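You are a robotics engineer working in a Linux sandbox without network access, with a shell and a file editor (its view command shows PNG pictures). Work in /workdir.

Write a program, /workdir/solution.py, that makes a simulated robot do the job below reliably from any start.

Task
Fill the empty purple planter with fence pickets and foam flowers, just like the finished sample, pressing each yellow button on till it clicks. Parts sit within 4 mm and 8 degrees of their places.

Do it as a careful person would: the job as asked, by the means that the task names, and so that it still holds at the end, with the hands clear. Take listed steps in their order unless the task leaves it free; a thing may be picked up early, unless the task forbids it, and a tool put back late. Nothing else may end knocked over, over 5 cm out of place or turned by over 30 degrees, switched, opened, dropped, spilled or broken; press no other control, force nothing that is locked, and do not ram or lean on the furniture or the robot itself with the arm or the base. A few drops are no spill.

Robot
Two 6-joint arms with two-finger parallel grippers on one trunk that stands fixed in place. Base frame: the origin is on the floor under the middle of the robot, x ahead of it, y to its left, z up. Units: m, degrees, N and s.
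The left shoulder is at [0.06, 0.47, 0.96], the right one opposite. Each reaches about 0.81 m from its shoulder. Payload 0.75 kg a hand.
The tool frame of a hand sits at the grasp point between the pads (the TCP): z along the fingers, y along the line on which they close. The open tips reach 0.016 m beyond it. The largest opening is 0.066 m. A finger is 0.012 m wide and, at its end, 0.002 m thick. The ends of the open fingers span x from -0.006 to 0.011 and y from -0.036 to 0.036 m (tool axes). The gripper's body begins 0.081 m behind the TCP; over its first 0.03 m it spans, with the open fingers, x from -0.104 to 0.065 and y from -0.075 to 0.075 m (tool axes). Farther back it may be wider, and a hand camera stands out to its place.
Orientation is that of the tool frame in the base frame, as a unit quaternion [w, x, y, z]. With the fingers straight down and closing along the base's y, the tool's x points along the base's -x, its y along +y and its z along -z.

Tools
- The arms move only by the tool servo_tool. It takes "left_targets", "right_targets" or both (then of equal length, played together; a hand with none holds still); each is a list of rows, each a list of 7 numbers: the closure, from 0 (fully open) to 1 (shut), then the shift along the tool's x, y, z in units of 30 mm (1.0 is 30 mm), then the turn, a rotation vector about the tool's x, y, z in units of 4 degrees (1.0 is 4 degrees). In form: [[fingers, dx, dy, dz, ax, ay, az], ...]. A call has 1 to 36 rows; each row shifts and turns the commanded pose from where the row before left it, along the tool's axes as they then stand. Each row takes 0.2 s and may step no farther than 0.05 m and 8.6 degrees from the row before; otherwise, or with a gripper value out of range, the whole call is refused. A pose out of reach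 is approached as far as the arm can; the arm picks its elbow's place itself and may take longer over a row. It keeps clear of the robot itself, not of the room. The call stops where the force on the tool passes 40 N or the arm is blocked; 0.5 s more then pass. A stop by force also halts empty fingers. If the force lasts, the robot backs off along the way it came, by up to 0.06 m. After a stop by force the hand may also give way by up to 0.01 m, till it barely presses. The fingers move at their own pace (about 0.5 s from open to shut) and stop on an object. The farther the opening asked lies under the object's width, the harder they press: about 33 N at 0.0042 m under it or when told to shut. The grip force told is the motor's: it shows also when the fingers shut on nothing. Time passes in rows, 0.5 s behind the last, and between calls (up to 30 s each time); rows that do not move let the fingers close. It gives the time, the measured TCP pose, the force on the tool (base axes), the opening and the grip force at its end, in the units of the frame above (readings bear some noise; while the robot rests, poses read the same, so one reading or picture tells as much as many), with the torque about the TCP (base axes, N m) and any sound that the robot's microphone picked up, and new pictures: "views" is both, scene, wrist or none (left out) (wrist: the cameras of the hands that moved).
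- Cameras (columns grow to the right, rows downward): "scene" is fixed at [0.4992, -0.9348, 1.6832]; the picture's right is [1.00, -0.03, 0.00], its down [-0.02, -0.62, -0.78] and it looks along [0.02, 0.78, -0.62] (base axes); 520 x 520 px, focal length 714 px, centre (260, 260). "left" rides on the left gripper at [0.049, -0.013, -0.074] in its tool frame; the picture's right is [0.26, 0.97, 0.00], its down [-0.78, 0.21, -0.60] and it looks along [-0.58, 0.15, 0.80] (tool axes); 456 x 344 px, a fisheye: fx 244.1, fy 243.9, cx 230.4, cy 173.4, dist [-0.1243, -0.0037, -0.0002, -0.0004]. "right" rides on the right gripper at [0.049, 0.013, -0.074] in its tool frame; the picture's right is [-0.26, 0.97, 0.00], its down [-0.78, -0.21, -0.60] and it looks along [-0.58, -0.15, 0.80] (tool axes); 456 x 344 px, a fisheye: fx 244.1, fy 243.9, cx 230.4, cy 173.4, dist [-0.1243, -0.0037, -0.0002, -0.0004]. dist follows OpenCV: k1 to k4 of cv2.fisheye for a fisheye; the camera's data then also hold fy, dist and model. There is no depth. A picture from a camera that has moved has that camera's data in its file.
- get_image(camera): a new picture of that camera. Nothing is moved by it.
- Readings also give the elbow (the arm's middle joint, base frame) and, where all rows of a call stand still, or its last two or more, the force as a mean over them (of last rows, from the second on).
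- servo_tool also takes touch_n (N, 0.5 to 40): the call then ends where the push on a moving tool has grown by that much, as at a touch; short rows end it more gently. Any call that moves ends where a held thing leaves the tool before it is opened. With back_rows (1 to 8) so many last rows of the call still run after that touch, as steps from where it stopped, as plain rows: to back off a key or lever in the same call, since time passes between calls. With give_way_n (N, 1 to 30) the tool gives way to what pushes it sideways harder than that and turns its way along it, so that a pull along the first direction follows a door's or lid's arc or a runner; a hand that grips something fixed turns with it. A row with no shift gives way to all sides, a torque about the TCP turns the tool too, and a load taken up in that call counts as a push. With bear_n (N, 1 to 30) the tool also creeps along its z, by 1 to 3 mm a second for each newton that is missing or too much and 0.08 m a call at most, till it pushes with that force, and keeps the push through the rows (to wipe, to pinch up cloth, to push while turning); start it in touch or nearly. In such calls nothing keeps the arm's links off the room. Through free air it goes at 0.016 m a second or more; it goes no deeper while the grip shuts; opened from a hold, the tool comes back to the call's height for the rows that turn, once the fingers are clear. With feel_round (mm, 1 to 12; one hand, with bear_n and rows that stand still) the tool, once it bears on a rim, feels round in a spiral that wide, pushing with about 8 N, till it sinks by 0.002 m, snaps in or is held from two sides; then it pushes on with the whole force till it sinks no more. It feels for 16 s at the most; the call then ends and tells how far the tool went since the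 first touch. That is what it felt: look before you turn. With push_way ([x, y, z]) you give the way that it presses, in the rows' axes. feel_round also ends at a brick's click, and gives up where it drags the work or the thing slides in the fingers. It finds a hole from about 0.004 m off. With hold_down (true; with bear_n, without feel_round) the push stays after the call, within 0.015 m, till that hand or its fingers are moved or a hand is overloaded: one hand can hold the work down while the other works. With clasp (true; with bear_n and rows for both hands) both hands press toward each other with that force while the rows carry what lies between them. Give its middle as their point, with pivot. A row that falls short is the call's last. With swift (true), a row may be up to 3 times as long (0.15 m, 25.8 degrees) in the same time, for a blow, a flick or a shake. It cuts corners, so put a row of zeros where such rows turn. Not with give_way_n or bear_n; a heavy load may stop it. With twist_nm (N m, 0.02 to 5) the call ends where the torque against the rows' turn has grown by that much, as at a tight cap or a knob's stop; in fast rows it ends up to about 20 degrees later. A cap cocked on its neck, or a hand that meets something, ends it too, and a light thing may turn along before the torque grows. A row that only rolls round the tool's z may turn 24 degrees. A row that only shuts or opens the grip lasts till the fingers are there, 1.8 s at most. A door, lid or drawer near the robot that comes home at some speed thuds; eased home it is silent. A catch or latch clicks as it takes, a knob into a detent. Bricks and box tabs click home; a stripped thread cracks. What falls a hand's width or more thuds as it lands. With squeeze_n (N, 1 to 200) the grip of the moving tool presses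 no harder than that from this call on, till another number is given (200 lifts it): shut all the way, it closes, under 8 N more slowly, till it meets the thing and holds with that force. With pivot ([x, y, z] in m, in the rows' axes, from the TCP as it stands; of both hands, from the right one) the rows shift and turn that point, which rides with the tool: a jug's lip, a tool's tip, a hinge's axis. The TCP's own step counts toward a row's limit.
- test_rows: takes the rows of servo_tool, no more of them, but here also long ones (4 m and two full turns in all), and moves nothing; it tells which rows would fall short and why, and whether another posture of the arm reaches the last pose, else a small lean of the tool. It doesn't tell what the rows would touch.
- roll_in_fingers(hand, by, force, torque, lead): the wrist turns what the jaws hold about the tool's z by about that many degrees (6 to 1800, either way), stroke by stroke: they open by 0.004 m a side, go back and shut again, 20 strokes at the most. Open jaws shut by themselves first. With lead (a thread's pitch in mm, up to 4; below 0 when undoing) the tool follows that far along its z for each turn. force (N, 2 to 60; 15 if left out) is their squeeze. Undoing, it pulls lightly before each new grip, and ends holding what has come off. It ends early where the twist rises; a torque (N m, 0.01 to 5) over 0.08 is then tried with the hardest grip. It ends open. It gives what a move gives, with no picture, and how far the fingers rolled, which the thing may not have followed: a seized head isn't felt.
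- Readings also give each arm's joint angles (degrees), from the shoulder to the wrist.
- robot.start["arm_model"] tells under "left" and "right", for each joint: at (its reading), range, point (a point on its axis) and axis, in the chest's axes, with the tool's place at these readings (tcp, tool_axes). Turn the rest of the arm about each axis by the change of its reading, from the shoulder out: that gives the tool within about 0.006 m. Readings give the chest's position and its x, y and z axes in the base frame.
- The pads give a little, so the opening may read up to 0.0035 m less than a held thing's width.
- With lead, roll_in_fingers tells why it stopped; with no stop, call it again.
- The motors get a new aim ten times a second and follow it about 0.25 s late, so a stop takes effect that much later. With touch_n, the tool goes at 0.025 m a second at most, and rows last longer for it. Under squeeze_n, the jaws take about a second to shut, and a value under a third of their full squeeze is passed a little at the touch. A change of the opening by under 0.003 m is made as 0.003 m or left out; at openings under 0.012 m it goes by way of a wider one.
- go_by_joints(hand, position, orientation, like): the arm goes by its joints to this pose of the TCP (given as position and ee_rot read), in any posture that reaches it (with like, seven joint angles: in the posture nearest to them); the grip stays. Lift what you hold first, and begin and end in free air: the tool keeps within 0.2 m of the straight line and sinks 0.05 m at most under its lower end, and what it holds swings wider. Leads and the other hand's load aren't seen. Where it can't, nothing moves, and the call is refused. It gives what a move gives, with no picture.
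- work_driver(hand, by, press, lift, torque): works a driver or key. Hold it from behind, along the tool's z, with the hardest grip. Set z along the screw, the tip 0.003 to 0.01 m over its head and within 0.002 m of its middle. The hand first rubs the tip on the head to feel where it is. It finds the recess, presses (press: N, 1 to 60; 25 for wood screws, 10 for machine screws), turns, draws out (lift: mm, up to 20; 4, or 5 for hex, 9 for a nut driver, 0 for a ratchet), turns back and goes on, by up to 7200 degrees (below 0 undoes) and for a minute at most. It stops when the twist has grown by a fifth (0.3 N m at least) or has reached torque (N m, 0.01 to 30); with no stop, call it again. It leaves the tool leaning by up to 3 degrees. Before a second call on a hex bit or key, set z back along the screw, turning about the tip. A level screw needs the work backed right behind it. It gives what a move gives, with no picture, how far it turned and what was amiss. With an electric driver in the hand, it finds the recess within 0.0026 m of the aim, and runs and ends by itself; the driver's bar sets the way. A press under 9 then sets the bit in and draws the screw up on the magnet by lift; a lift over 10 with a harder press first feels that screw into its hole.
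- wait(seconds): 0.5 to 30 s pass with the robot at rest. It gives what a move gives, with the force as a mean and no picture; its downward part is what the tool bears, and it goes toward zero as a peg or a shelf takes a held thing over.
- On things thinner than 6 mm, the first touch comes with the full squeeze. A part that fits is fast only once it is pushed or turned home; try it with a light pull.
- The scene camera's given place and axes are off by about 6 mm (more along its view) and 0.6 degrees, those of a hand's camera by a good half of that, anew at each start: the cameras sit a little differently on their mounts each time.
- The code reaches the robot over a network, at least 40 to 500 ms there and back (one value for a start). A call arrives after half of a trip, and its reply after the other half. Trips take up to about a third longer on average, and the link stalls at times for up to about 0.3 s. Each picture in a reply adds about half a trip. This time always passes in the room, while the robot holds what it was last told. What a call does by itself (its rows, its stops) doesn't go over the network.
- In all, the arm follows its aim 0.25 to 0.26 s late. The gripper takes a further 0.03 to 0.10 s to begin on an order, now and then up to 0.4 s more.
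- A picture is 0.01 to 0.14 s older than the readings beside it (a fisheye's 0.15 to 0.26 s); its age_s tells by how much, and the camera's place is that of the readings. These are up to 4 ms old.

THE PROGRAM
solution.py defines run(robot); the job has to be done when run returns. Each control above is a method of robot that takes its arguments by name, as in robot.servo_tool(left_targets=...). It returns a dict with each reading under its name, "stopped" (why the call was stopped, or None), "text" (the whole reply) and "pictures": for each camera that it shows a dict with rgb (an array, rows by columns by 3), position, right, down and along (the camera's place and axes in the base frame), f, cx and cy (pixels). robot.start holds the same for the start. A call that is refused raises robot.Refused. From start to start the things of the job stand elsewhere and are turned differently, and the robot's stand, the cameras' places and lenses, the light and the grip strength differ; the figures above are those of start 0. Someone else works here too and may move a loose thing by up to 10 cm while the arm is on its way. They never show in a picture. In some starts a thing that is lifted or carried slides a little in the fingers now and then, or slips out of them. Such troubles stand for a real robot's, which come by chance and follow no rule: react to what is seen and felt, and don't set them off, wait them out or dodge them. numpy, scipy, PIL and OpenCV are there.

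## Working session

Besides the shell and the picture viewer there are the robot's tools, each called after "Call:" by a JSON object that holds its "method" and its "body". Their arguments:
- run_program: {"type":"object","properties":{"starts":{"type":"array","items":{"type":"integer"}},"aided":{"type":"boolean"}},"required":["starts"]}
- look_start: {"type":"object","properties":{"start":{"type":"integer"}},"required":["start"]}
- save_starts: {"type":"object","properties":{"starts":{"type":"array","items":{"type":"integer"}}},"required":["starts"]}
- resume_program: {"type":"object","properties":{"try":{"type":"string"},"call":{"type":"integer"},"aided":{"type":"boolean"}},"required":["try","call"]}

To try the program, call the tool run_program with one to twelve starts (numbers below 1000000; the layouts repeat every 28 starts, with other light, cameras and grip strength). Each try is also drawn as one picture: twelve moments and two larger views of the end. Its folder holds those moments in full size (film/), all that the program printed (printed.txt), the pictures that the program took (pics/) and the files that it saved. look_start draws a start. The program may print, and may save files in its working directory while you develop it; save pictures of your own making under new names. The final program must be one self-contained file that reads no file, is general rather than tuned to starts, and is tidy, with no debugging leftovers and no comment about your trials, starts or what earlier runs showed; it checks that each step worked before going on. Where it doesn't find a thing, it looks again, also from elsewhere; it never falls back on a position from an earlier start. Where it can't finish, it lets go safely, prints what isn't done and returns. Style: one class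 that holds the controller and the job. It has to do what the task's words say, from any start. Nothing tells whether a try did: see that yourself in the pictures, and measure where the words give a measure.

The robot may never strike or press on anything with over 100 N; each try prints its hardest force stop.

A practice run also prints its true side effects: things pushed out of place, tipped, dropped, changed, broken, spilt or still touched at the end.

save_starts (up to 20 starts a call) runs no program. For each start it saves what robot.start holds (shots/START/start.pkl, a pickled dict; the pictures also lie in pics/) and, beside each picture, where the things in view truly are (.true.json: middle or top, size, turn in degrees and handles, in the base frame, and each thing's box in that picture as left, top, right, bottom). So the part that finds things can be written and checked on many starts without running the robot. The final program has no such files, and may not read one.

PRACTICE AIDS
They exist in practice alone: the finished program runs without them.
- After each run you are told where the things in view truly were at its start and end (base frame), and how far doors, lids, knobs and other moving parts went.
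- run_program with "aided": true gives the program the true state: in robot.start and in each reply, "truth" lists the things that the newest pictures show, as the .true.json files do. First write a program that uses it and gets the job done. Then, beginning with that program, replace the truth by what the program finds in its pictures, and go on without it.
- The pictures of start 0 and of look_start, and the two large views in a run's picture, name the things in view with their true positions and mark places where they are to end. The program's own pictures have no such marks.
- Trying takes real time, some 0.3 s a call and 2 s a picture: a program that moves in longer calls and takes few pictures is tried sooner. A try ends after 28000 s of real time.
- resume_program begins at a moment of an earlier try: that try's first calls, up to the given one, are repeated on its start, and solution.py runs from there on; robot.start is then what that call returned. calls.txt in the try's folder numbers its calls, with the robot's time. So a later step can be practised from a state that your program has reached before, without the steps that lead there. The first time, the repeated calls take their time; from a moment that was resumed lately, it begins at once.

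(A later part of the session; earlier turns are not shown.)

```bash
cd /workdir && ls && wc -l src/*
```

```text
an1.py
an10.py
an11.py
an12.py
an13.py
an14.py
an15.py
an16.py
an17.py
an18.py
an19.py
an2.py
an20.py
an21.py
an22.py
an23.py
an27.py
an28.py
an29.py
an3.py
an30.py
an31.py
an4.py
an5.py
an6.py
an7.py
an8.py
an9.py
b1.pkl
b1.py
b2.py
b3.py
b4.py
build.py
c1.pkl
c1.py
c2.py
dev.py
dr.py
ed.py
ev.py
exp
fn.py
lg.sh
lib.py
lj.py
pics
replay.py
runs
shots
show.py
sm.py
solution.py
src
src_021
src_027
src_028
src_ctx4
src_ctx6a
start0
t1.py
t2.py
t3.py
t4.py
t5.py
t6.py
util.py
v
zoom.py
   691 src/00_head.py
   259 src/10_class.py
   212 src/20_motion.py
   221 src/30_see.py
   170 src/40_plan.py
   454 src/50_skills.py
    17 src/98_drop.py
    81 src/99_run.py
  2105 total
```

```bash
cd /workdir && cat src/00_head.py src/10_class.py
```

```text
"""Fills the empty planter with pickets and flowers so that it matches the sample.

Lengths are in millimetres and angles in radians; poses are 4 x 4 matrices.
"""
from functools import lru_cache
from itertools import islice, permutations, product
from types import SimpleNamespace as Record

import cv2
import numpy as np
from scipy.ndimage import gaussian_filter1d
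from scipy.spatial.transform import Rotation
import pickle, time, traceback  #DBG

DEG = np.pi / 180
UP = np.array([0.0, 0.0, 1.0])
HANDS = ("left", "right")

# The arms.
SHOULDERS = {"left": np.array([60.0, 470, 960]), "right": np.array([60.0, -470, 960])}
JOINT_SIGNS = {"left": np.array([-1, 1, 1, -1, 1, -1]), "right": np.ones(6)}
UPPER_ARM, ELBOW_KINK = np.hypot(300, 60), np.arctan2(60, 300)
FOREARM, WRIST_TO_TCP = 300.0, 199.7
JOINT_LOW = np.array([-150, -95, 28, -120, 18, -166]) * DEG
JOINT_HIGH = np.array([150, 66.5, 165, 120, 120, 166]) * DEG
JOINT_ENDS = np.array([[-173, -102, 17, -173, -103, -173], [173, 69.3, 176, 173, 125, 173]]) * DEG
FRICTION_LAG = np.array([0.17, 1.22, 0.5, 0.2, 0.3, 0.28]) * DEG
FRICTION_SAMPLES = FRICTION_LAG + np.outer([-1.3, -0.5, 0, 0.5, 1.3], [0.05, 0.16, 0.14, 0.08, 0.1, 0.08]) * DEG
SHOULDER_STIFFNESS = 5300 / DEG  # N mm per radian
FULL_OPENING = 66.0

# The outline of a finger in the tool frame, with y counted from its gripping face.
FINGER_TIP = np.array([[8.8, 0.66, 17.4], [-1.1, 0.17, 16.3]])
FINGER_FAR, FINGER_NEAR = np.array([-17.2, 4.5, -30]), np.array([13.9, 11.7, -8])
FINGER_ROOT = np.array([[x, y, -52] for x in (-25, 28) for y in (5, 30)])
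PAD_X, TIP_Z = 3.9, 16.5

# The hand's bulky parts as boxes in the tool frame: the rail, two cameras and the wrist.
HAND_BOXES = np.array([[(-22, -75, -98), (22, 75, -70)], [(40, -23, -95), (66, 23, -66)],
                       [(-104, -25, -135), (-50, 25, -81)], [(-35, -35, -235), (35, 35, -98)]], float)
HAND_CORNERS = np.array([corner for box in HAND_BOXES for corner in product(*box.T)])

# The things of the job. A rack's frame is in the middle of its top, a part's at its foot.
TABLE = 760.0
SAFE_HEIGHT = TABLE + 158
RACKS = {
    "planter": Record(size=(180, 70, 36), colour="lavender", hole_y=-12, slot_y=24, hole_depth=24, slot_depth=24),
    "holder": Record(size=(190, 80, 22), colour="wood", hole_y=-22, slot_y=20, hole_depth=19, slot_depth=16),
}
HOLE_X, SLOT_X = (-55, 0, 55), (-67.5, -22.5, 22.5, 67.5)
LEAF = np.array([(6.1, -14.0), (10.4, -19.5), (13, -21.4), (24.9, -20.8), (17.8, -13.7), (15, -12.3)])
PICKETS = {"short picket": (100, "blue"), "tall picket": (125, "white")}
STEMS = {"short stem": (73, "green"), "medium stem": (95, "green"), "tall stem": (120, "green")}
BLOSSOMS = {"red blossom": (8, "red"), "orange blossom": (8, "orange"), "pink blossom": (8, "pink")}
STICKS = {**PICKETS, **STEMS}
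PARTS = {**STICKS, **BLOSSOMS, "button": (12, "yellow"), "pin": (7, "green")}
PIN, BLOSSOM_WIDTH = 15, 42
WORK_AREA, MAP_STEP = ((150, 700), (-450, 680)), 2

PLANTER_WARMTH = 0.935  # red over blue on its top in neutral light

# Colour classes: ranges of hue, saturation and value.
COLOURS = {
    "lavender": ((246, 326), (0.14, 0.7), (0.1, 2)),
    "wood": ((15, 42), (0.2, 0.9), (0.1, 2)),
    "green": ((52, 162), (0.16, 2), (0.04, 2)),
    "blue": ((198, 245), (0.14, 0.8), (0.1, 2)),
    "white": ((-175, 185), (-1, 0.34), (0.22, 2)),
    "red": ((-16, 9), (0.63, 2), (0.42, 2)),
    "orange": ((14, 37), (0.48, 2), (0.55, 2)),
    "pink": ((-46, -12), (0.33, 0.68), (0.58, 2)),
    "yellow": ((34, 68), (0.45, 2), (0.2, 2)),
    "dark": ((-175, 185), (-1, 2), (-1, 0.2)),
    "dull": ((-175, 185), (-1, 0.3), (-1, 0.55)),
    "glare": ((-175, 185), (-1, 0.22), (0.8, 2)),
}
FADING = {"planter": 1, "short picket": 45, **dict.fromkeys(STEMS, 18)}  # up to these heights the colour may fade


# ---------------------------------------------------------------- geometry

def unit(vectors):
    return vectors / np.maximum(np.linalg.norm(vectors, axis=-1, keepdims=True), 1e-12)


def spin(vector):
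    return Rotation.from_rotvec(vector).as_matrix()


def about(axis, angles):
    """Rotation matrices about the axis with that number."""
    angles = np.asarray(angles, float)
    first, second = (axis + 1) % 3, (axis + 2) % 3
    matrix = np.zeros(angles.shape + (3, 3))
    matrix[..., axis, axis] = 1
    matrix[..., first, first] = matrix[..., second, second] = np.cos(angles)
    matrix[..., second, first] = np.sin(angles)
    matrix[..., first, second] = -np.sin(angles)
    return matrix


def frame(rotation=np.eye(3), origin=(0, 0, 0)):
    origin = np.asarray(origin, float)
    pose = np.zeros(np.broadcast_shapes(rotation.shape[:-2], origin.shape[:-1]) + (4, 4))
    pose[..., :3, :3], pose[..., :3, 3], pose[..., 3, 3] = rotation, origin, 1
    return pose


def flat_pose(x, y, z, yaw):
    return frame(about(2, yaw), np.stack(np.broadcast_arrays(x, y, z), -1))


def invert(pose):
    rotation = np.swapaxes(pose[..., :3, :3], -1, -2)
    return frame(rotation, -np.einsum("...ij,...j->...i", rotation, pose[..., :3, 3]))


def apply(pose, points):
    return np.asarray(points, float) @ np.swapaxes(pose[..., :3, :3], -1, -2) + (
        pose[:3, 3] if pose.ndim == 2 else pose[..., None, :3, 3])


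def shifted(pose, shift):
    return frame(pose[..., :3, :3], pose[..., :3, 3] + shift)


def nudged(pose, twist):
    """The pose shifted and turned about its own origin, both along its parent's axes."""
    return frame(spin(twist[3:]) @ pose[:3, :3], pose[:3, 3] + twist[:3])


def twist_between(start, end):
    turn = Rotation.from_matrix(end[:3, :3] @ start[:3, :3].T).as_rotvec()
    return np.r_[end[:3, 3] - start[:3, 3], turn]


def yaw_of(pose):
    return np.arctan2(pose[1, 0], pose[0, 0])


def turned(pose, turn, pivot):
    """The pose turned about a point by a rotation vector (or by each of several)."""
    rotation = spin(turn)
    return frame(rotation, pivot - rotation @ pivot) @ pose


def tool_rotation(heading, tilt):
    """Fingers down, leaning by tilt toward heading, with the camera on the lower side."""
    return about(2, heading) @ about(1, -np.asarray(tilt, float)) @ np.diag([-1.0, 1, -1])


def spread(shift, turn, axes=np.eye(3), lever=(0, 0, 0)):
    """A pose's covariance from standard deviations (mm, degrees) along the given axes.

    The lever leads from the point that the pose turns about to its origin."""
    root = np.kron(np.eye(2), axes) * np.r_[np.ones(3) * shift, np.ones(3) * turn * DEG]
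    root[:3] += np.cross(root[3:].T, lever).T
    return root @ root.T


# ---------------------------------------------------------------- kinematics

PARKING = {"left": frame(tool_rotation(0.25, 0), (340, 545, 1080)), "right": frame(tool_rotation(-0.25, 0), (340, -545, 1080))}


def arm_chain(hand, joints):
    """The elbow, the wrist, the tool's pose and the six joint axes."""
    joints = np.asarray(joints, float)
    waist = about(2, joints[..., 0])
    elbow = SHOULDERS[hand] + (waist @ about(1, joints[..., 1] + ELBOW_KINK))[..., 2] * UPPER_ARM
    forearm = waist @ about(1, joints[..., 1] + joints[..., 2])
    wrist = elbow + forearm[..., 2] * FOREARM
    rolled = forearm @ about(2, joints[..., 3])
    tool = rolled @ about(1, joints[..., 4]) @ about(2, joints[..., 5])
    axes = [waist[..., 2], waist[..., 1], waist[..., 1], forearm[..., 2], rolled[..., 1], tool[..., 2]]
    return elbow, wrist, frame(tool, wrist + tool[..., 2] * WRIST_TO_TCP), axes


def tool_pose(hand, joints):
    return arm_chain(hand, joints)[2]


def joints_for(hand, pose):
    """The joint angles for a tool pose; out of reach the elbow comes out straight."""
    rotation = pose[..., :3, :3]
    x, y, z = np.moveaxis(pose[..., :3, 3] - rotation[..., 2] * WRIST_TO_TCP - SHOULDERS[hand], -1, 0)
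    waist, radius = np.arctan2(y, x), np.hypot(x, y)
    cosine = np.clip((radius ** 2 + z ** 2 - UPPER_ARM ** 2 - FOREARM ** 2) / (2 * UPPER_ARM * FOREARM), -1, 1)
    bend = np.arccos(cosine)
    lean = np.arctan2(radius, z) - np.arctan2(FOREARM * np.sin(bend), UPPER_ARM + FOREARM * cosine)
    rest = np.swapaxes(about(2, waist) @ about(1, lean + bend), -1, -2) @ rotation
    return np.stack([waist, lean - ELBOW_KINK, bend + ELBOW_KINK, np.arctan2(rest[..., 1, 2], rest[..., 0, 2]),
                     np.arccos(np.clip(rest[..., 2, 2], -1, 1)), np.arctan2(rest[..., 2, 1], -rest[..., 2, 0])], -1)


def arm_jacobian(hand, joints, point):
    """How a point that rides with the tool shifts and turns with each joint."""
    elbow, wrist, _, axes = arm_chain(hand, joints)
    pivots = np.array([SHOULDERS[hand], SHOULDERS[hand], elbow, wrist, wrist, wrist])
    return np.c_[np.cross(axes, point - pivots), axes].T


def gravity_lead(hand, joints):
    """By how much the command has to lead the joints to bear the arm's weight."""
    reach = np.linalg.norm((arm_chain(hand, joints)[1] - SHOULDERS[hand])[:2]) / 100 - 5
    return np.array([0, min(-0.8 - 0.36 * reach, -0.3), max(0.28 + 0.25 * reach, 0.1), 0, 0, 0]) * DEG


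# ---------------------------------------------------------------- shapes

def ring(radius, z, centre=(0, 0), count=20):
    angles = np.arange(count) * 2 * np.pi / count
    return np.c_[centre[0] + radius * np.cos(angles), centre[1] + radius * np.sin(angles), np.full(count, z)]


def lathe(*profile, centre=(0, 0)):
    return np.vstack([ring(radius, z, centre) for radius, z in profile])


def petal_centres():
    return ring(15, 0, count=6)[:, [1, 0]]


@lru_cache(None)
def pieces_of(kind, sunk=0):
    """The convex pieces of a thing, as corner points, without the part that is sunk in a rack."""
    if kind in RACKS:
        length, width, height = RACKS[kind].size
        return [np.array([(a * (length / 2 - x), b * (width / 2 - y), z) for a, b in product((-1, 1), repeat=2)
                          for x, y in ((0, 3), (0.9, 0.9), (3, 0)) for z in (0, -height)])]
    top = PARTS[kind][0]
    if kind in PICKETS:
        outline = [(-10, sunk), (10, sunk), (10, top - 11), (0, top), (-10, top - 11)]
        return [np.array([(x, y, z) for x, z in outline for y in (-2, 2)], float)]
    if kind in STEMS:
        collar = top - PIN
        return [lathe((4, sunk), (4, collar - 6.5)), lathe((4, collar - 6.5), (8, collar - 1), (8, collar)),
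                lathe((2, collar), (2, top - 3), (0.8, top))]
    if kind == "pin":  # as far as it stands out of a blossom
        return [lathe((2, 0), (2, top - 3), (0.8, top))]
    if kind in BLOSSOMS:
        return [lathe((8, 0), (8, top), centre=centre) for centre in petal_centres()] + [lathe((13, 0), (13, top))]
    return [lathe((7, 0), (8.5, 1.5), (8.5, 7.5), (7.3, 10), (5, 11.6), (2, top))]


@lru_cache(None)
def markings_of(kind):
    """Outlines on a thing's top; they have its colour to their right when seen from above."""
    if kind in BLOSSOMS:
        arcs = [centre + 8 * np.c_[np.cos(angles), np.sin(angles)] for centre in petal_centres()
                for angles in [np.arctan2(*centre[::-1]) + np.linspace(96, -96, 11) * DEG]]
        return [ring(2.9, PARTS[kind][0]), np.c_[np.vstack(arcs), np.full(66, PARTS[kind][0])]]
    if kind not in RACKS:
        return []
    leaf, rack = np.c_[LEAF, np.zeros(len(LEAF))], RACKS[kind]
    slot = np.array([(-10.6, -2.6, 0), (10.6, -2.6, 0), (10.6, 2.6, 0), (-10.6, 2.6, 0)])
    leaves = [side + (x, 0, 0) for x in HOLE_X for side in (leaf, leaf[::-1] * (-1, 1, 1))]
    return ([ring(4.6, 0, (x, rack.hole_y)) for x in HOLE_X] + [slot + (x, rack.slot_y, 0) for x in SLOT_X]
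            + (leaves if kind == "planter" else []))


def spins_of(kind):
    """The turns about its own axis after which a part looks the same."""
    count = 2 if kind in PICKETS else 6 if kind in BLOSSOMS else 24
    return frame(about(2, np.arange(count) * 2 * np.pi / count))


def lying_pose(kind, x, y, yaw):
    """The pose of a part on the table; a stick lies with its middle there and its top toward yaw."""
    if kind not in STICKS:
        return flat_pose(x, y, TABLE, yaw)
    length = PARTS[kind][0]
    rise, height = (4 / (length - PIN), 4) if kind in STEMS else (0, 2)
    rotation = about(2, yaw + np.pi / 2) @ about(0, np.pi / 2 - rise)
    return frame(rotation, np.array([x, y, TABLE + height]) - rotation[:, 2] * (length / 2, length / 2, 0))


def is_upright(pose):
    return pose[2, 2] > 0.9


# ---------------------------------------------------------------- grasps and room for the hand

def grasp(heading, tilt, pad, height, width, cost):
    """A grasp in a part's frame that puts a point of the pads on the part's axis, at that height."""
    rotation = tool_rotation(heading * DEG, tilt * DEG)
    pad = np.array([pad[0], 0.0, pad[1]])
    return Record(pose=frame(rotation, height * UP - rotation @ pad), pad=pad, width=width,
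                  opening=max(width + 13, 24 * (width == 8)), cost=cost + 1.2 * (tilt / 35) ** 2)


def tip_grasp(heading, tilt, lowest, width, cost=0.0):
    """A grasp with the very ends of the fingers, which reach down to that height."""
    sine, cosine = np.sin(tilt * DEG), np.cos(tilt * DEG)
    return grasp(heading, tilt, (PAD_X + 2 * sine, 12), lowest + 5.3 * cosine + (5.6 - 2 * sine) * sine, width, cost)


@lru_cache(None)
def grasps_of(kind):
    top, grasps = PARTS[kind][0], []
    for tilt in (0, 10, 18, 25, 31, 36, 42, 48, 56):
        sine, cosine = np.sin(tilt * DEG), np.cos(tilt * DEG)
        seen = 48 / max(sine - 0.06 * cosine, 0.1)  # held any higher, the foot is out of the picture
        if kind in PICKETS:
            grasps += [grasp(0, tilt, (PAD_X, 9), min(top - 22, seen), 4, 9.0),
                       grasp(90, tilt, (PAD_X, 9), min(top - 25, seen), 20, 0.0)]
        elif kind in STEMS:
            grasps.append(tip_grasp(0, tilt, top - PIN + 1.5, 4))
            height = min(top - PIN - (12 + 8 * cosine + 2.7 * sine) / max(sine - 0.34 * cosine, 0.1), seen)
            if height > 42:  # the shaft, with the collar behind the fingers
                grasps.append(grasp(0, tilt, (PAD_X, 9), height, 8, 0.5))
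        elif tilt < 45:
            grasps.append(tip_grasp(90, tilt, 1.2, BLOSSOM_WIDTH) if kind in BLOSSOMS else tip_grasp(0, tilt, 1.3, 17))
    if kind in STICKS:  # for a stick that lies on the table
        heading, width, height = (90, 20, 56) if kind in PICKETS else (0, 8, min(56, top - PIN - 33))
        grasps += [grasp(heading, tilt, (1, 14.5), height, width, 3.0) if height > 35
                   else tip_grasp(0, tilt, top - PIN + 1.5, 4, 3.0) for tilt in (56, 64)]
        grasps.append(grasp(heading, 90, (PAD_X, 15), top / 2 - 6, width, 0.0))
    return grasps


def bulk_of(kind, pose):
    """Balls (x, y, z, radius) that fill a part and whatever it overhangs."""
    top = PARTS[kind][0]
    if kind in PICKETS:
        balls = [(x, 0, z, 3) for x in (-7, 0, 7) for z in np.arange(top - 3 - abs(x), 0, -12)]
    elif kind in STEMS:
        balls = [(0, 0, top - 2, 3)] + [(0, 0, z, 8) for z in np.arange(top - PIN - 4, 0, -11)]
    elif kind in BLOSSOMS:
        balls = [(x, y, z, 8) for x, y in petal_centres() for z in np.arange(2, min(TABLE - pose[2, 3], 0), -14)]
< truncated lines 331-680 >
... indexing="ij")
    yaws, responses = np.arange(0, np.pi, 6 * DEG if core[0] else np.pi), []
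    for yaw in yaws:
        along, across = abs(np.tensordot(about(2, -yaw)[:2, :2], offsets, 1))
        distance = np.hypot(np.maximum(along - core[0], 0), np.maximum(across - core[1], 0)) - core[2]
        inside, around = distance <= 0, (distance > margin) & (distance < margin + 6)
        responses.append(cv2.filter2D(image, -1, np.float32(inside / inside.sum() - strictness * around / around.sum())))
    scores, yaws = np.max(responses, 0).ravel(), yaws[np.argmax(responses, 0)].ravel()
    while scores.max() > least:
        best = np.argmax(scores)
        yield *points[best, :2], yaws[best], scores[best]
        scores[np.linalg.norm(points - points[best], axis=1) < max(16, 0.8 * core[0] + 1.5 * core[2])] = -1


class Setback(Exception):
    """A step didn't work; the job goes on from what is seen then."""


class PlanterJob:
    """The controller and the job."""

    # Where the estimated quantities sit in the state vector.
    OFFSETS = {"left": slice(0, 6), "right": slice(6, 12)}
    PLAY = {"left": slice(12, 18), "right": slice(18, 24)}
    MOUNT = {"left": slice(24, 30), "right": slice(30, 36), "scene": slice(36, 42)}
    PLACE = {"planter": slice(42, 45), "holder": slice(45, 48), "sample": slice(48, 51)}
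    PLAY_SPREAD = np.array([0.04, 0.06, 0.06, 0.12, 0.12, 0.12]) * DEG

    def __init__(self, robot):
        self.robot = robot
        self.state = np.zeros(51)
        self.cov = np.diag(np.r_[np.full(12, 2 * DEG), self.PLAY_SPREAD, self.PLAY_SPREAD,
                                 [4.0] * 3, [0.35 * DEG] * 3, [4.0] * 3, [0.35 * DEG] * 3,
                                 [8.0] * 3, [0.7 * DEG] * 3, [60, 60, 1] * 3] ** 2)
        self.racks, self.arms, self.parts, self.goals, self.ghosts = {}, {}, [], [], []
        self.gains = {camera: np.ones(3, np.float32) for camera in self.MOUNT}
        self.area, self.clicks = None, 0
        self.log = []  #DBG
        self.clock = 0  #DBG
        for hand in HANDS:
            pose = self.read_pose(robot.start, hand)
            mount = invert(pose) @ self.given_pose(robot.start["pictures"][hand])
            self.arms[hand] = Record(joints=None, command=pose, mount=mount, closure=0.0, held=None, grasp=None, sighted=False,
                                     bias=np.zeros(6), middle=np.zeros(6), sense=np.zeros(6), parked=False, adrift=False)
        self.absorb_readings(robot.start)

    def say(self, *words):  #DBG
        with open("dbg.txt", "a") as out:  #DBG
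            print("%.0f" % self.clock, *[np.round(w, 2) if isinstance(w, (np.ndarray, float)) else w for w in words], file=out)  #DBG

    # ------------------------------------------------------------ readings

    @staticmethod
    def read_pose(reply, hand):
        rotation = Rotation.from_quat(np.roll(reply[hand + "_ee_rot"], -1)).as_matrix()
        return frame(rotation, np.array(reply[hand + "_position"]) * 1000)

    @staticmethod
    def given_pose(picture):
        left, _, right = np.linalg.svd(np.array([picture["right"], picture["down"], picture["along"]], float).T)
        return frame(left @ right, np.array(picture["position"]) * 1000)

    def absorb_readings(self, reply):
        """Takes over a reply's readings; the play of a joint that has moved is unknown again."""
        self.clock = reply["t"]  #DBG
        for hand, arm in self.arms.items():
            joints = np.delete(reply[hand + "_joint angles"], 2) * DEG * JOINT_SIGNS[hand]
            pose = tool_pose(hand, joints)
            weights = np.r_[[10.0] * 3, [1e3] * 3]
            system = np.vstack([arm_jacobian(hand, joints, pose[:3, 3]) * weights[:, None], np.eye(6) * 2e3])
            misfit = np.r_[twist_between(pose, self.read_pose(reply, hand)) * weights, np.zeros(6)]
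            joints = joints + np.linalg.lstsq(system, misfit, rcond=None)[0]
            if arm.joints is not None:
                play, kept = self.PLAY[hand], np.exp(-abs(joints - arm.joints) / (3 * DEG))
                self.state[play] *= kept
                self.cov[play] *= kept[:, None]
                self.cov[:, play] *= kept
                self.cov[play, play] += np.diag((1 - kept ** 2) * self.PLAY_SPREAD ** 2)
            arm.joints, arm.opening = joints, reply[hand + "_opening"] * 1000
            arm.force = np.array(reply.get(hand + "_mean force", reply[hand + "_force"]))

    def joint_errors(self, hand):
        return self.state[self.OFFSETS[hand]] + self.state[self.PLAY[hand]]

    def true_joints(self, hand):
        return self.arms[hand].joints + self.joint_errors(hand)

    def tool(self, hand):
        return tool_pose(hand, self.true_joints(hand))

    def pose_of(self, thing):
        """A rack's or part's pose in the base frame; a part rides with its hand, rack or stem."""
        if thing.kind in RACKS:
            x, y, yaw = self.state[thing.place]
            return flat_pose(x, y, TABLE + RACKS[thing.kind].size[2], yaw)
        return self.carrier_pose(thing.carrier) @ thing.pose

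    def carrier_pose(self, carrier):
        return np.eye(4) if carrier is None else self.tool(carrier) if carrier in HANDS else self.pose_of(carrier)

    def set_pose(self, part, pose, carrier):
        part.carrier, part.pose = carrier, invert(self.carrier_pose(carrier)) @ pose

    # ------------------------------------------------------------ calibration

    def make_view(self, camera, picture):
        view = Record(camera=camera, rgb=picture["rgb"] * self.gains[camera], maps={}, tracked={},
                      gains=self.gains[camera], given=self.given_pose(picture),
                      focal=np.array([picture["f"], picture.get("fy", picture["f"])]),
                      centre=np.array([picture["cx"], picture["cy"]]),
                      dist=picture["dist"] if picture.get("model") == "fisheye" else None)
        if camera in HANDS:
            view.joints, view.opening = self.arms[camera].joints, self.arms[camera].opening
        self.place_camera(view)
        return view

    def place_camera(self, view):
        correction = self.state[self.MOUNT[view.camera]]
        if view.camera in HANDS:
            view.tool = tool_pose(view.camera, view.joints + self.joint_errors(view.camera))
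            view.pose = view.tool @ nudged(self.arms[view.camera].mount, correction)
            view.fingers = silhouettes(view, [apply(view.tool, piece) for piece in finger_pieces(view.opening)])
        else:
            view.tool, view.pose, view.fingers = np.eye(4), nudged(view.given, correction), []

    def balance(self, view):
        """Takes the colour cast out of a camera's pictures, judging by the planter's top."""
        pixels = project(view, apply(self.pose_of(self.racks["planter"]), grid(80, 28, 0, step=4)))
        colours = sample(view.rgb, pixels)
        colours = colours[in_picture(view, pixels) & (likeness(colours, "lavender") > 0.5) & (colours.max(1) < 250)]
        if len(colours) > 60:
            change = np.median(colours[:, 0] / colours[:, 2] / PLANTER_WARMTH) ** np.float32([-0.4, 0, 0.4])
            view.gains = self.gains[view.camera] = view.gains * change
            view.rgb, view.maps = view.rgb * change, {}

    def sensitivity(self, view, rack):
        """A rack's pose (or with None the fingers') and how it seems to move with the state."""
        pose = view.tool if rack is None else self.pose_of(rack)
        axes, lever = view.tool[:3, :3], pose[:3, 3] - view.pose[:3, 3]
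        jacobian = np.zeros((6, len(self.state)))
        jacobian[:, self.MOUNT[view.camera]] = -np.block([[axes, np.cross(axes.T, lever).T], [0 * axes, axes]])
        if rack is not None:
            jacobian[:, rack.place] = np.eye(6)[:, [0, 1, 5]]
            if view.camera in HANDS:
                joints = view.joints + self.joint_errors(view.camera)
                moves = -arm_jacobian(view.camera, joints, pose[:3, 3])
                jacobian[:, self.OFFSETS[view.camera]] = jacobian[:, self.PLAY[view.camera]] = moves
        return pose, jacobian

    def learn(self, view, rack, fit, prior):
        """An iterated Kalman update by a fitted pose; False if that contradicts what is known."""
        seen, axes, before = invert(view.pose) @ fit.pose, view.pose[:3, :3], self.state.copy()
        noise = np.linalg.inv(fit.information + np.linalg.inv(prior) / 4) + spread(0.15, 0.08)
        distance = np.linalg.norm(seen[:3, 3])
        noise[:3, :3] += np.outer(axes @ seen[:3, 3], axes @ seen[:3, 3]) * (0.0015 + 6e-6 * distance) ** 2
        for _ in range(4):
            pose, jacobian = self.sensitivity(view, rack)
            surprise = twist_between(pose, view.pose @ seen) + jacobian @ (self.state - before)
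            inverse = np.linalg.inv(jacobian @ self.cov @ jacobian.T + noise)
            gain = self.cov @ jacobian.T @ inverse
            self.state = before + gain @ surprise
            self.place_camera(view)
        fit.chi, fit.surprise = surprise @ inverse @ surprise, surprise  #DBG
        if surprise @ inverse @ surprise > 45:
            self.state = before
            self.place_camera(view)
            return False
        self.cov -= gain @ jacobian @ self.cov
        self.cov = (self.cov + self.cov.T) / 2
        return True

    def loosen(self, rack, shift, turn):
        """Allows for a rack having moved by about that many millimetres and degrees."""
        self.cov[rack.place, rack.place] += np.diag([shift, shift, turn * DEG]) ** 2

    def expectation(self, view, rack):
        """A rack's expected pose and a generous covariance for fitting it."""
        pose, jacobian = self.sensitivity(view, rack)
        return pose, 4 * jacobian @ self.cov @ jacobian.T + spread(2, 1)

    def calibrate_mount(self, view):
        """Finds where a hand's camera truly sits from the fingers in its picture."""
        pose, prior = self.expectation(view, None)
        start = best_shift(view, "fingers", pose, grid(9, 9, 9, step=1) @ pose[:3, :3].T).pose
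        fit = fit_edges(view, "fingers", start, prior, expected=pose)
        return fit.share > 0.6 and self.learn(view, None, fit, prior)

    def screens(self, view, *left_out, racks=False):
        """The outlines of the things that may hide something else in a view."""
        things = [part for part in self.parts if part.pose is not None] + racks * list(self.racks.values())
        pieces = []
        for thing in things:
            if not any(thing is other for other in left_out):
                pose = self.pose_of(thing)
                pieces += [apply(pose, piece) for piece in pieces_of(thing.kind, getattr(thing, "sunk", 0))]
        pieces = [piece for piece in pieces if in_picture(view, project(view, piece), -30).any()]
        return silhouettes(view, pieces) + view.fingers

    def track(self, view, rack):
        """Refines the calibration and a rack's place; None if the view shows too little of the rack."""
        pose, prior = self.expectation(view, rack)
        corners = apply(pose, pieces_of(rack.kind)[0])
        ray = pose[:3, 3] - view.pose[:3, 3]
        if in_picture(view, project(view, corners)).mean() < 0.2 or -unit(ray)[2] < 0.38:
            return None
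        if np.trace(prior[:3, :3]) > 22 ** 2:
            return False
        fit = fit_edges(view, rack.kind, pose, prior, self.screens(view), reaches=(7, 4, 3, 2))
        self.last_fit = fit  #DBG
        if fit.count < 40:
            return None
        if fit.share < (0.7 if self.goals or rack.name == "planter" else 0.58):  # unknown things hide edges
            return False
        if self.learn(view, rack, fit, prior):
            return True
        self.loosen(rack, 4, 2)
        return self.learn(view, rack, fit, prior)

    def rack_candidates(self, view, rack, near=None):
        """Fits a rack to each likely patch of its colour that is no other rack, the best fit first."""
        kind, prior = rack.kind, spread((20, 20, 20 if view.camera in HANDS else 8), (3, 3, 15))
        screens = self.screens(view, rack, *[part for part in self.parts if part.carrier not in HANDS], racks=True)
        fits = []
        for x, y, yaw, _ in islice(sightings([view], [screens], kind, 0.25), 4):
            if near is not None and np.linalg.norm(near[:2] - (x, y)) > 170:
                continue
            flips = []
            for flip in (0, np.pi):
                tries = [best_shift(view, kind, flat_pose(x, y, TABLE + RACKS[kind].size[2], turn),
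                                    grid(28, 20, 0, step=4) @ about(2, turn).T, screens)
                         for turn in yaw + flip + np.arange(-12, 13, 4) * DEG]
                start = max(tries, key=lambda found: found.score).pose
                flips.append(fit_edges(view, kind, start, prior, screens, reaches=(7, 5, 3, 2, 2)))
            fits.append(max(flips, key=lambda fit: fit.share))
            fits[-1].prior = prior
        for other in self.racks.values():
            if other is not rack:
                fits = [fit for fit in fits if gaps_to_rack(apply(fit.pose, grid(75, 25, 0, step=25) - 20 * UP),
                                                            other.kind, self.pose_of(other)).min() > 0]
        return sorted((fit for fit in fits if fit.count >= 50), key=lambda fit: -fit.share)

    def adopt(self, view, rack, fit):
        """Takes a fit for a rack, wherever that was believed to be."""
        state, cov = self.state.copy(), self.cov.copy()
        self.state[rack.place] = *fit.pose[:2, 3], yaw_of(fit.pose)
        self.cov[rack.place] = self.cov[:, rack.place] = 0
        self.loosen(rack, 60, 30)
        if self.learn(view, rack, fit, fit.prior):
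            return True
        self.state, self.cov = state, cov
        self.place_camera(view)
        return False

    def refind(self, view, rack):
        """Looks for a rack around the place where it was expected."""
        pose = self.pose_of(rack)
        fits = [fit for fit in self.rack_candidates(view, rack, pose[:3, 3])
                if np.linalg.norm(fit.pose[:2, 3] - pose[:2, 3]) < 150 and fit.pose[:2, 0] @ pose[:2, 0] > 0.3]
        for fit in fits[:1]:
            if fit.share > 0.85 and self.learn(view, rack, fit, fit.prior):
                return True
            state = self.state.copy()
            self.state[rack.place] = *fit.pose[:2, 3], yaw_of(fit.pose)
            screens = self.screens(view)
            self.state = state
            again = fit_edges(view, rack.kind, fit.pose, fit.prior, screens, reaches=(3, 2, 2))
            again.prior = fit.prior
            self.say("  refind", fit.share, again.share, again.count, again.pose[:3, 3] - pose[:3, 3])  #DBG
            if again.share > 0.75 and again.count >= 40:
                return self.learn(view, rack, again, fit.prior) or self.adopt(view, rack, again)
        return False
```

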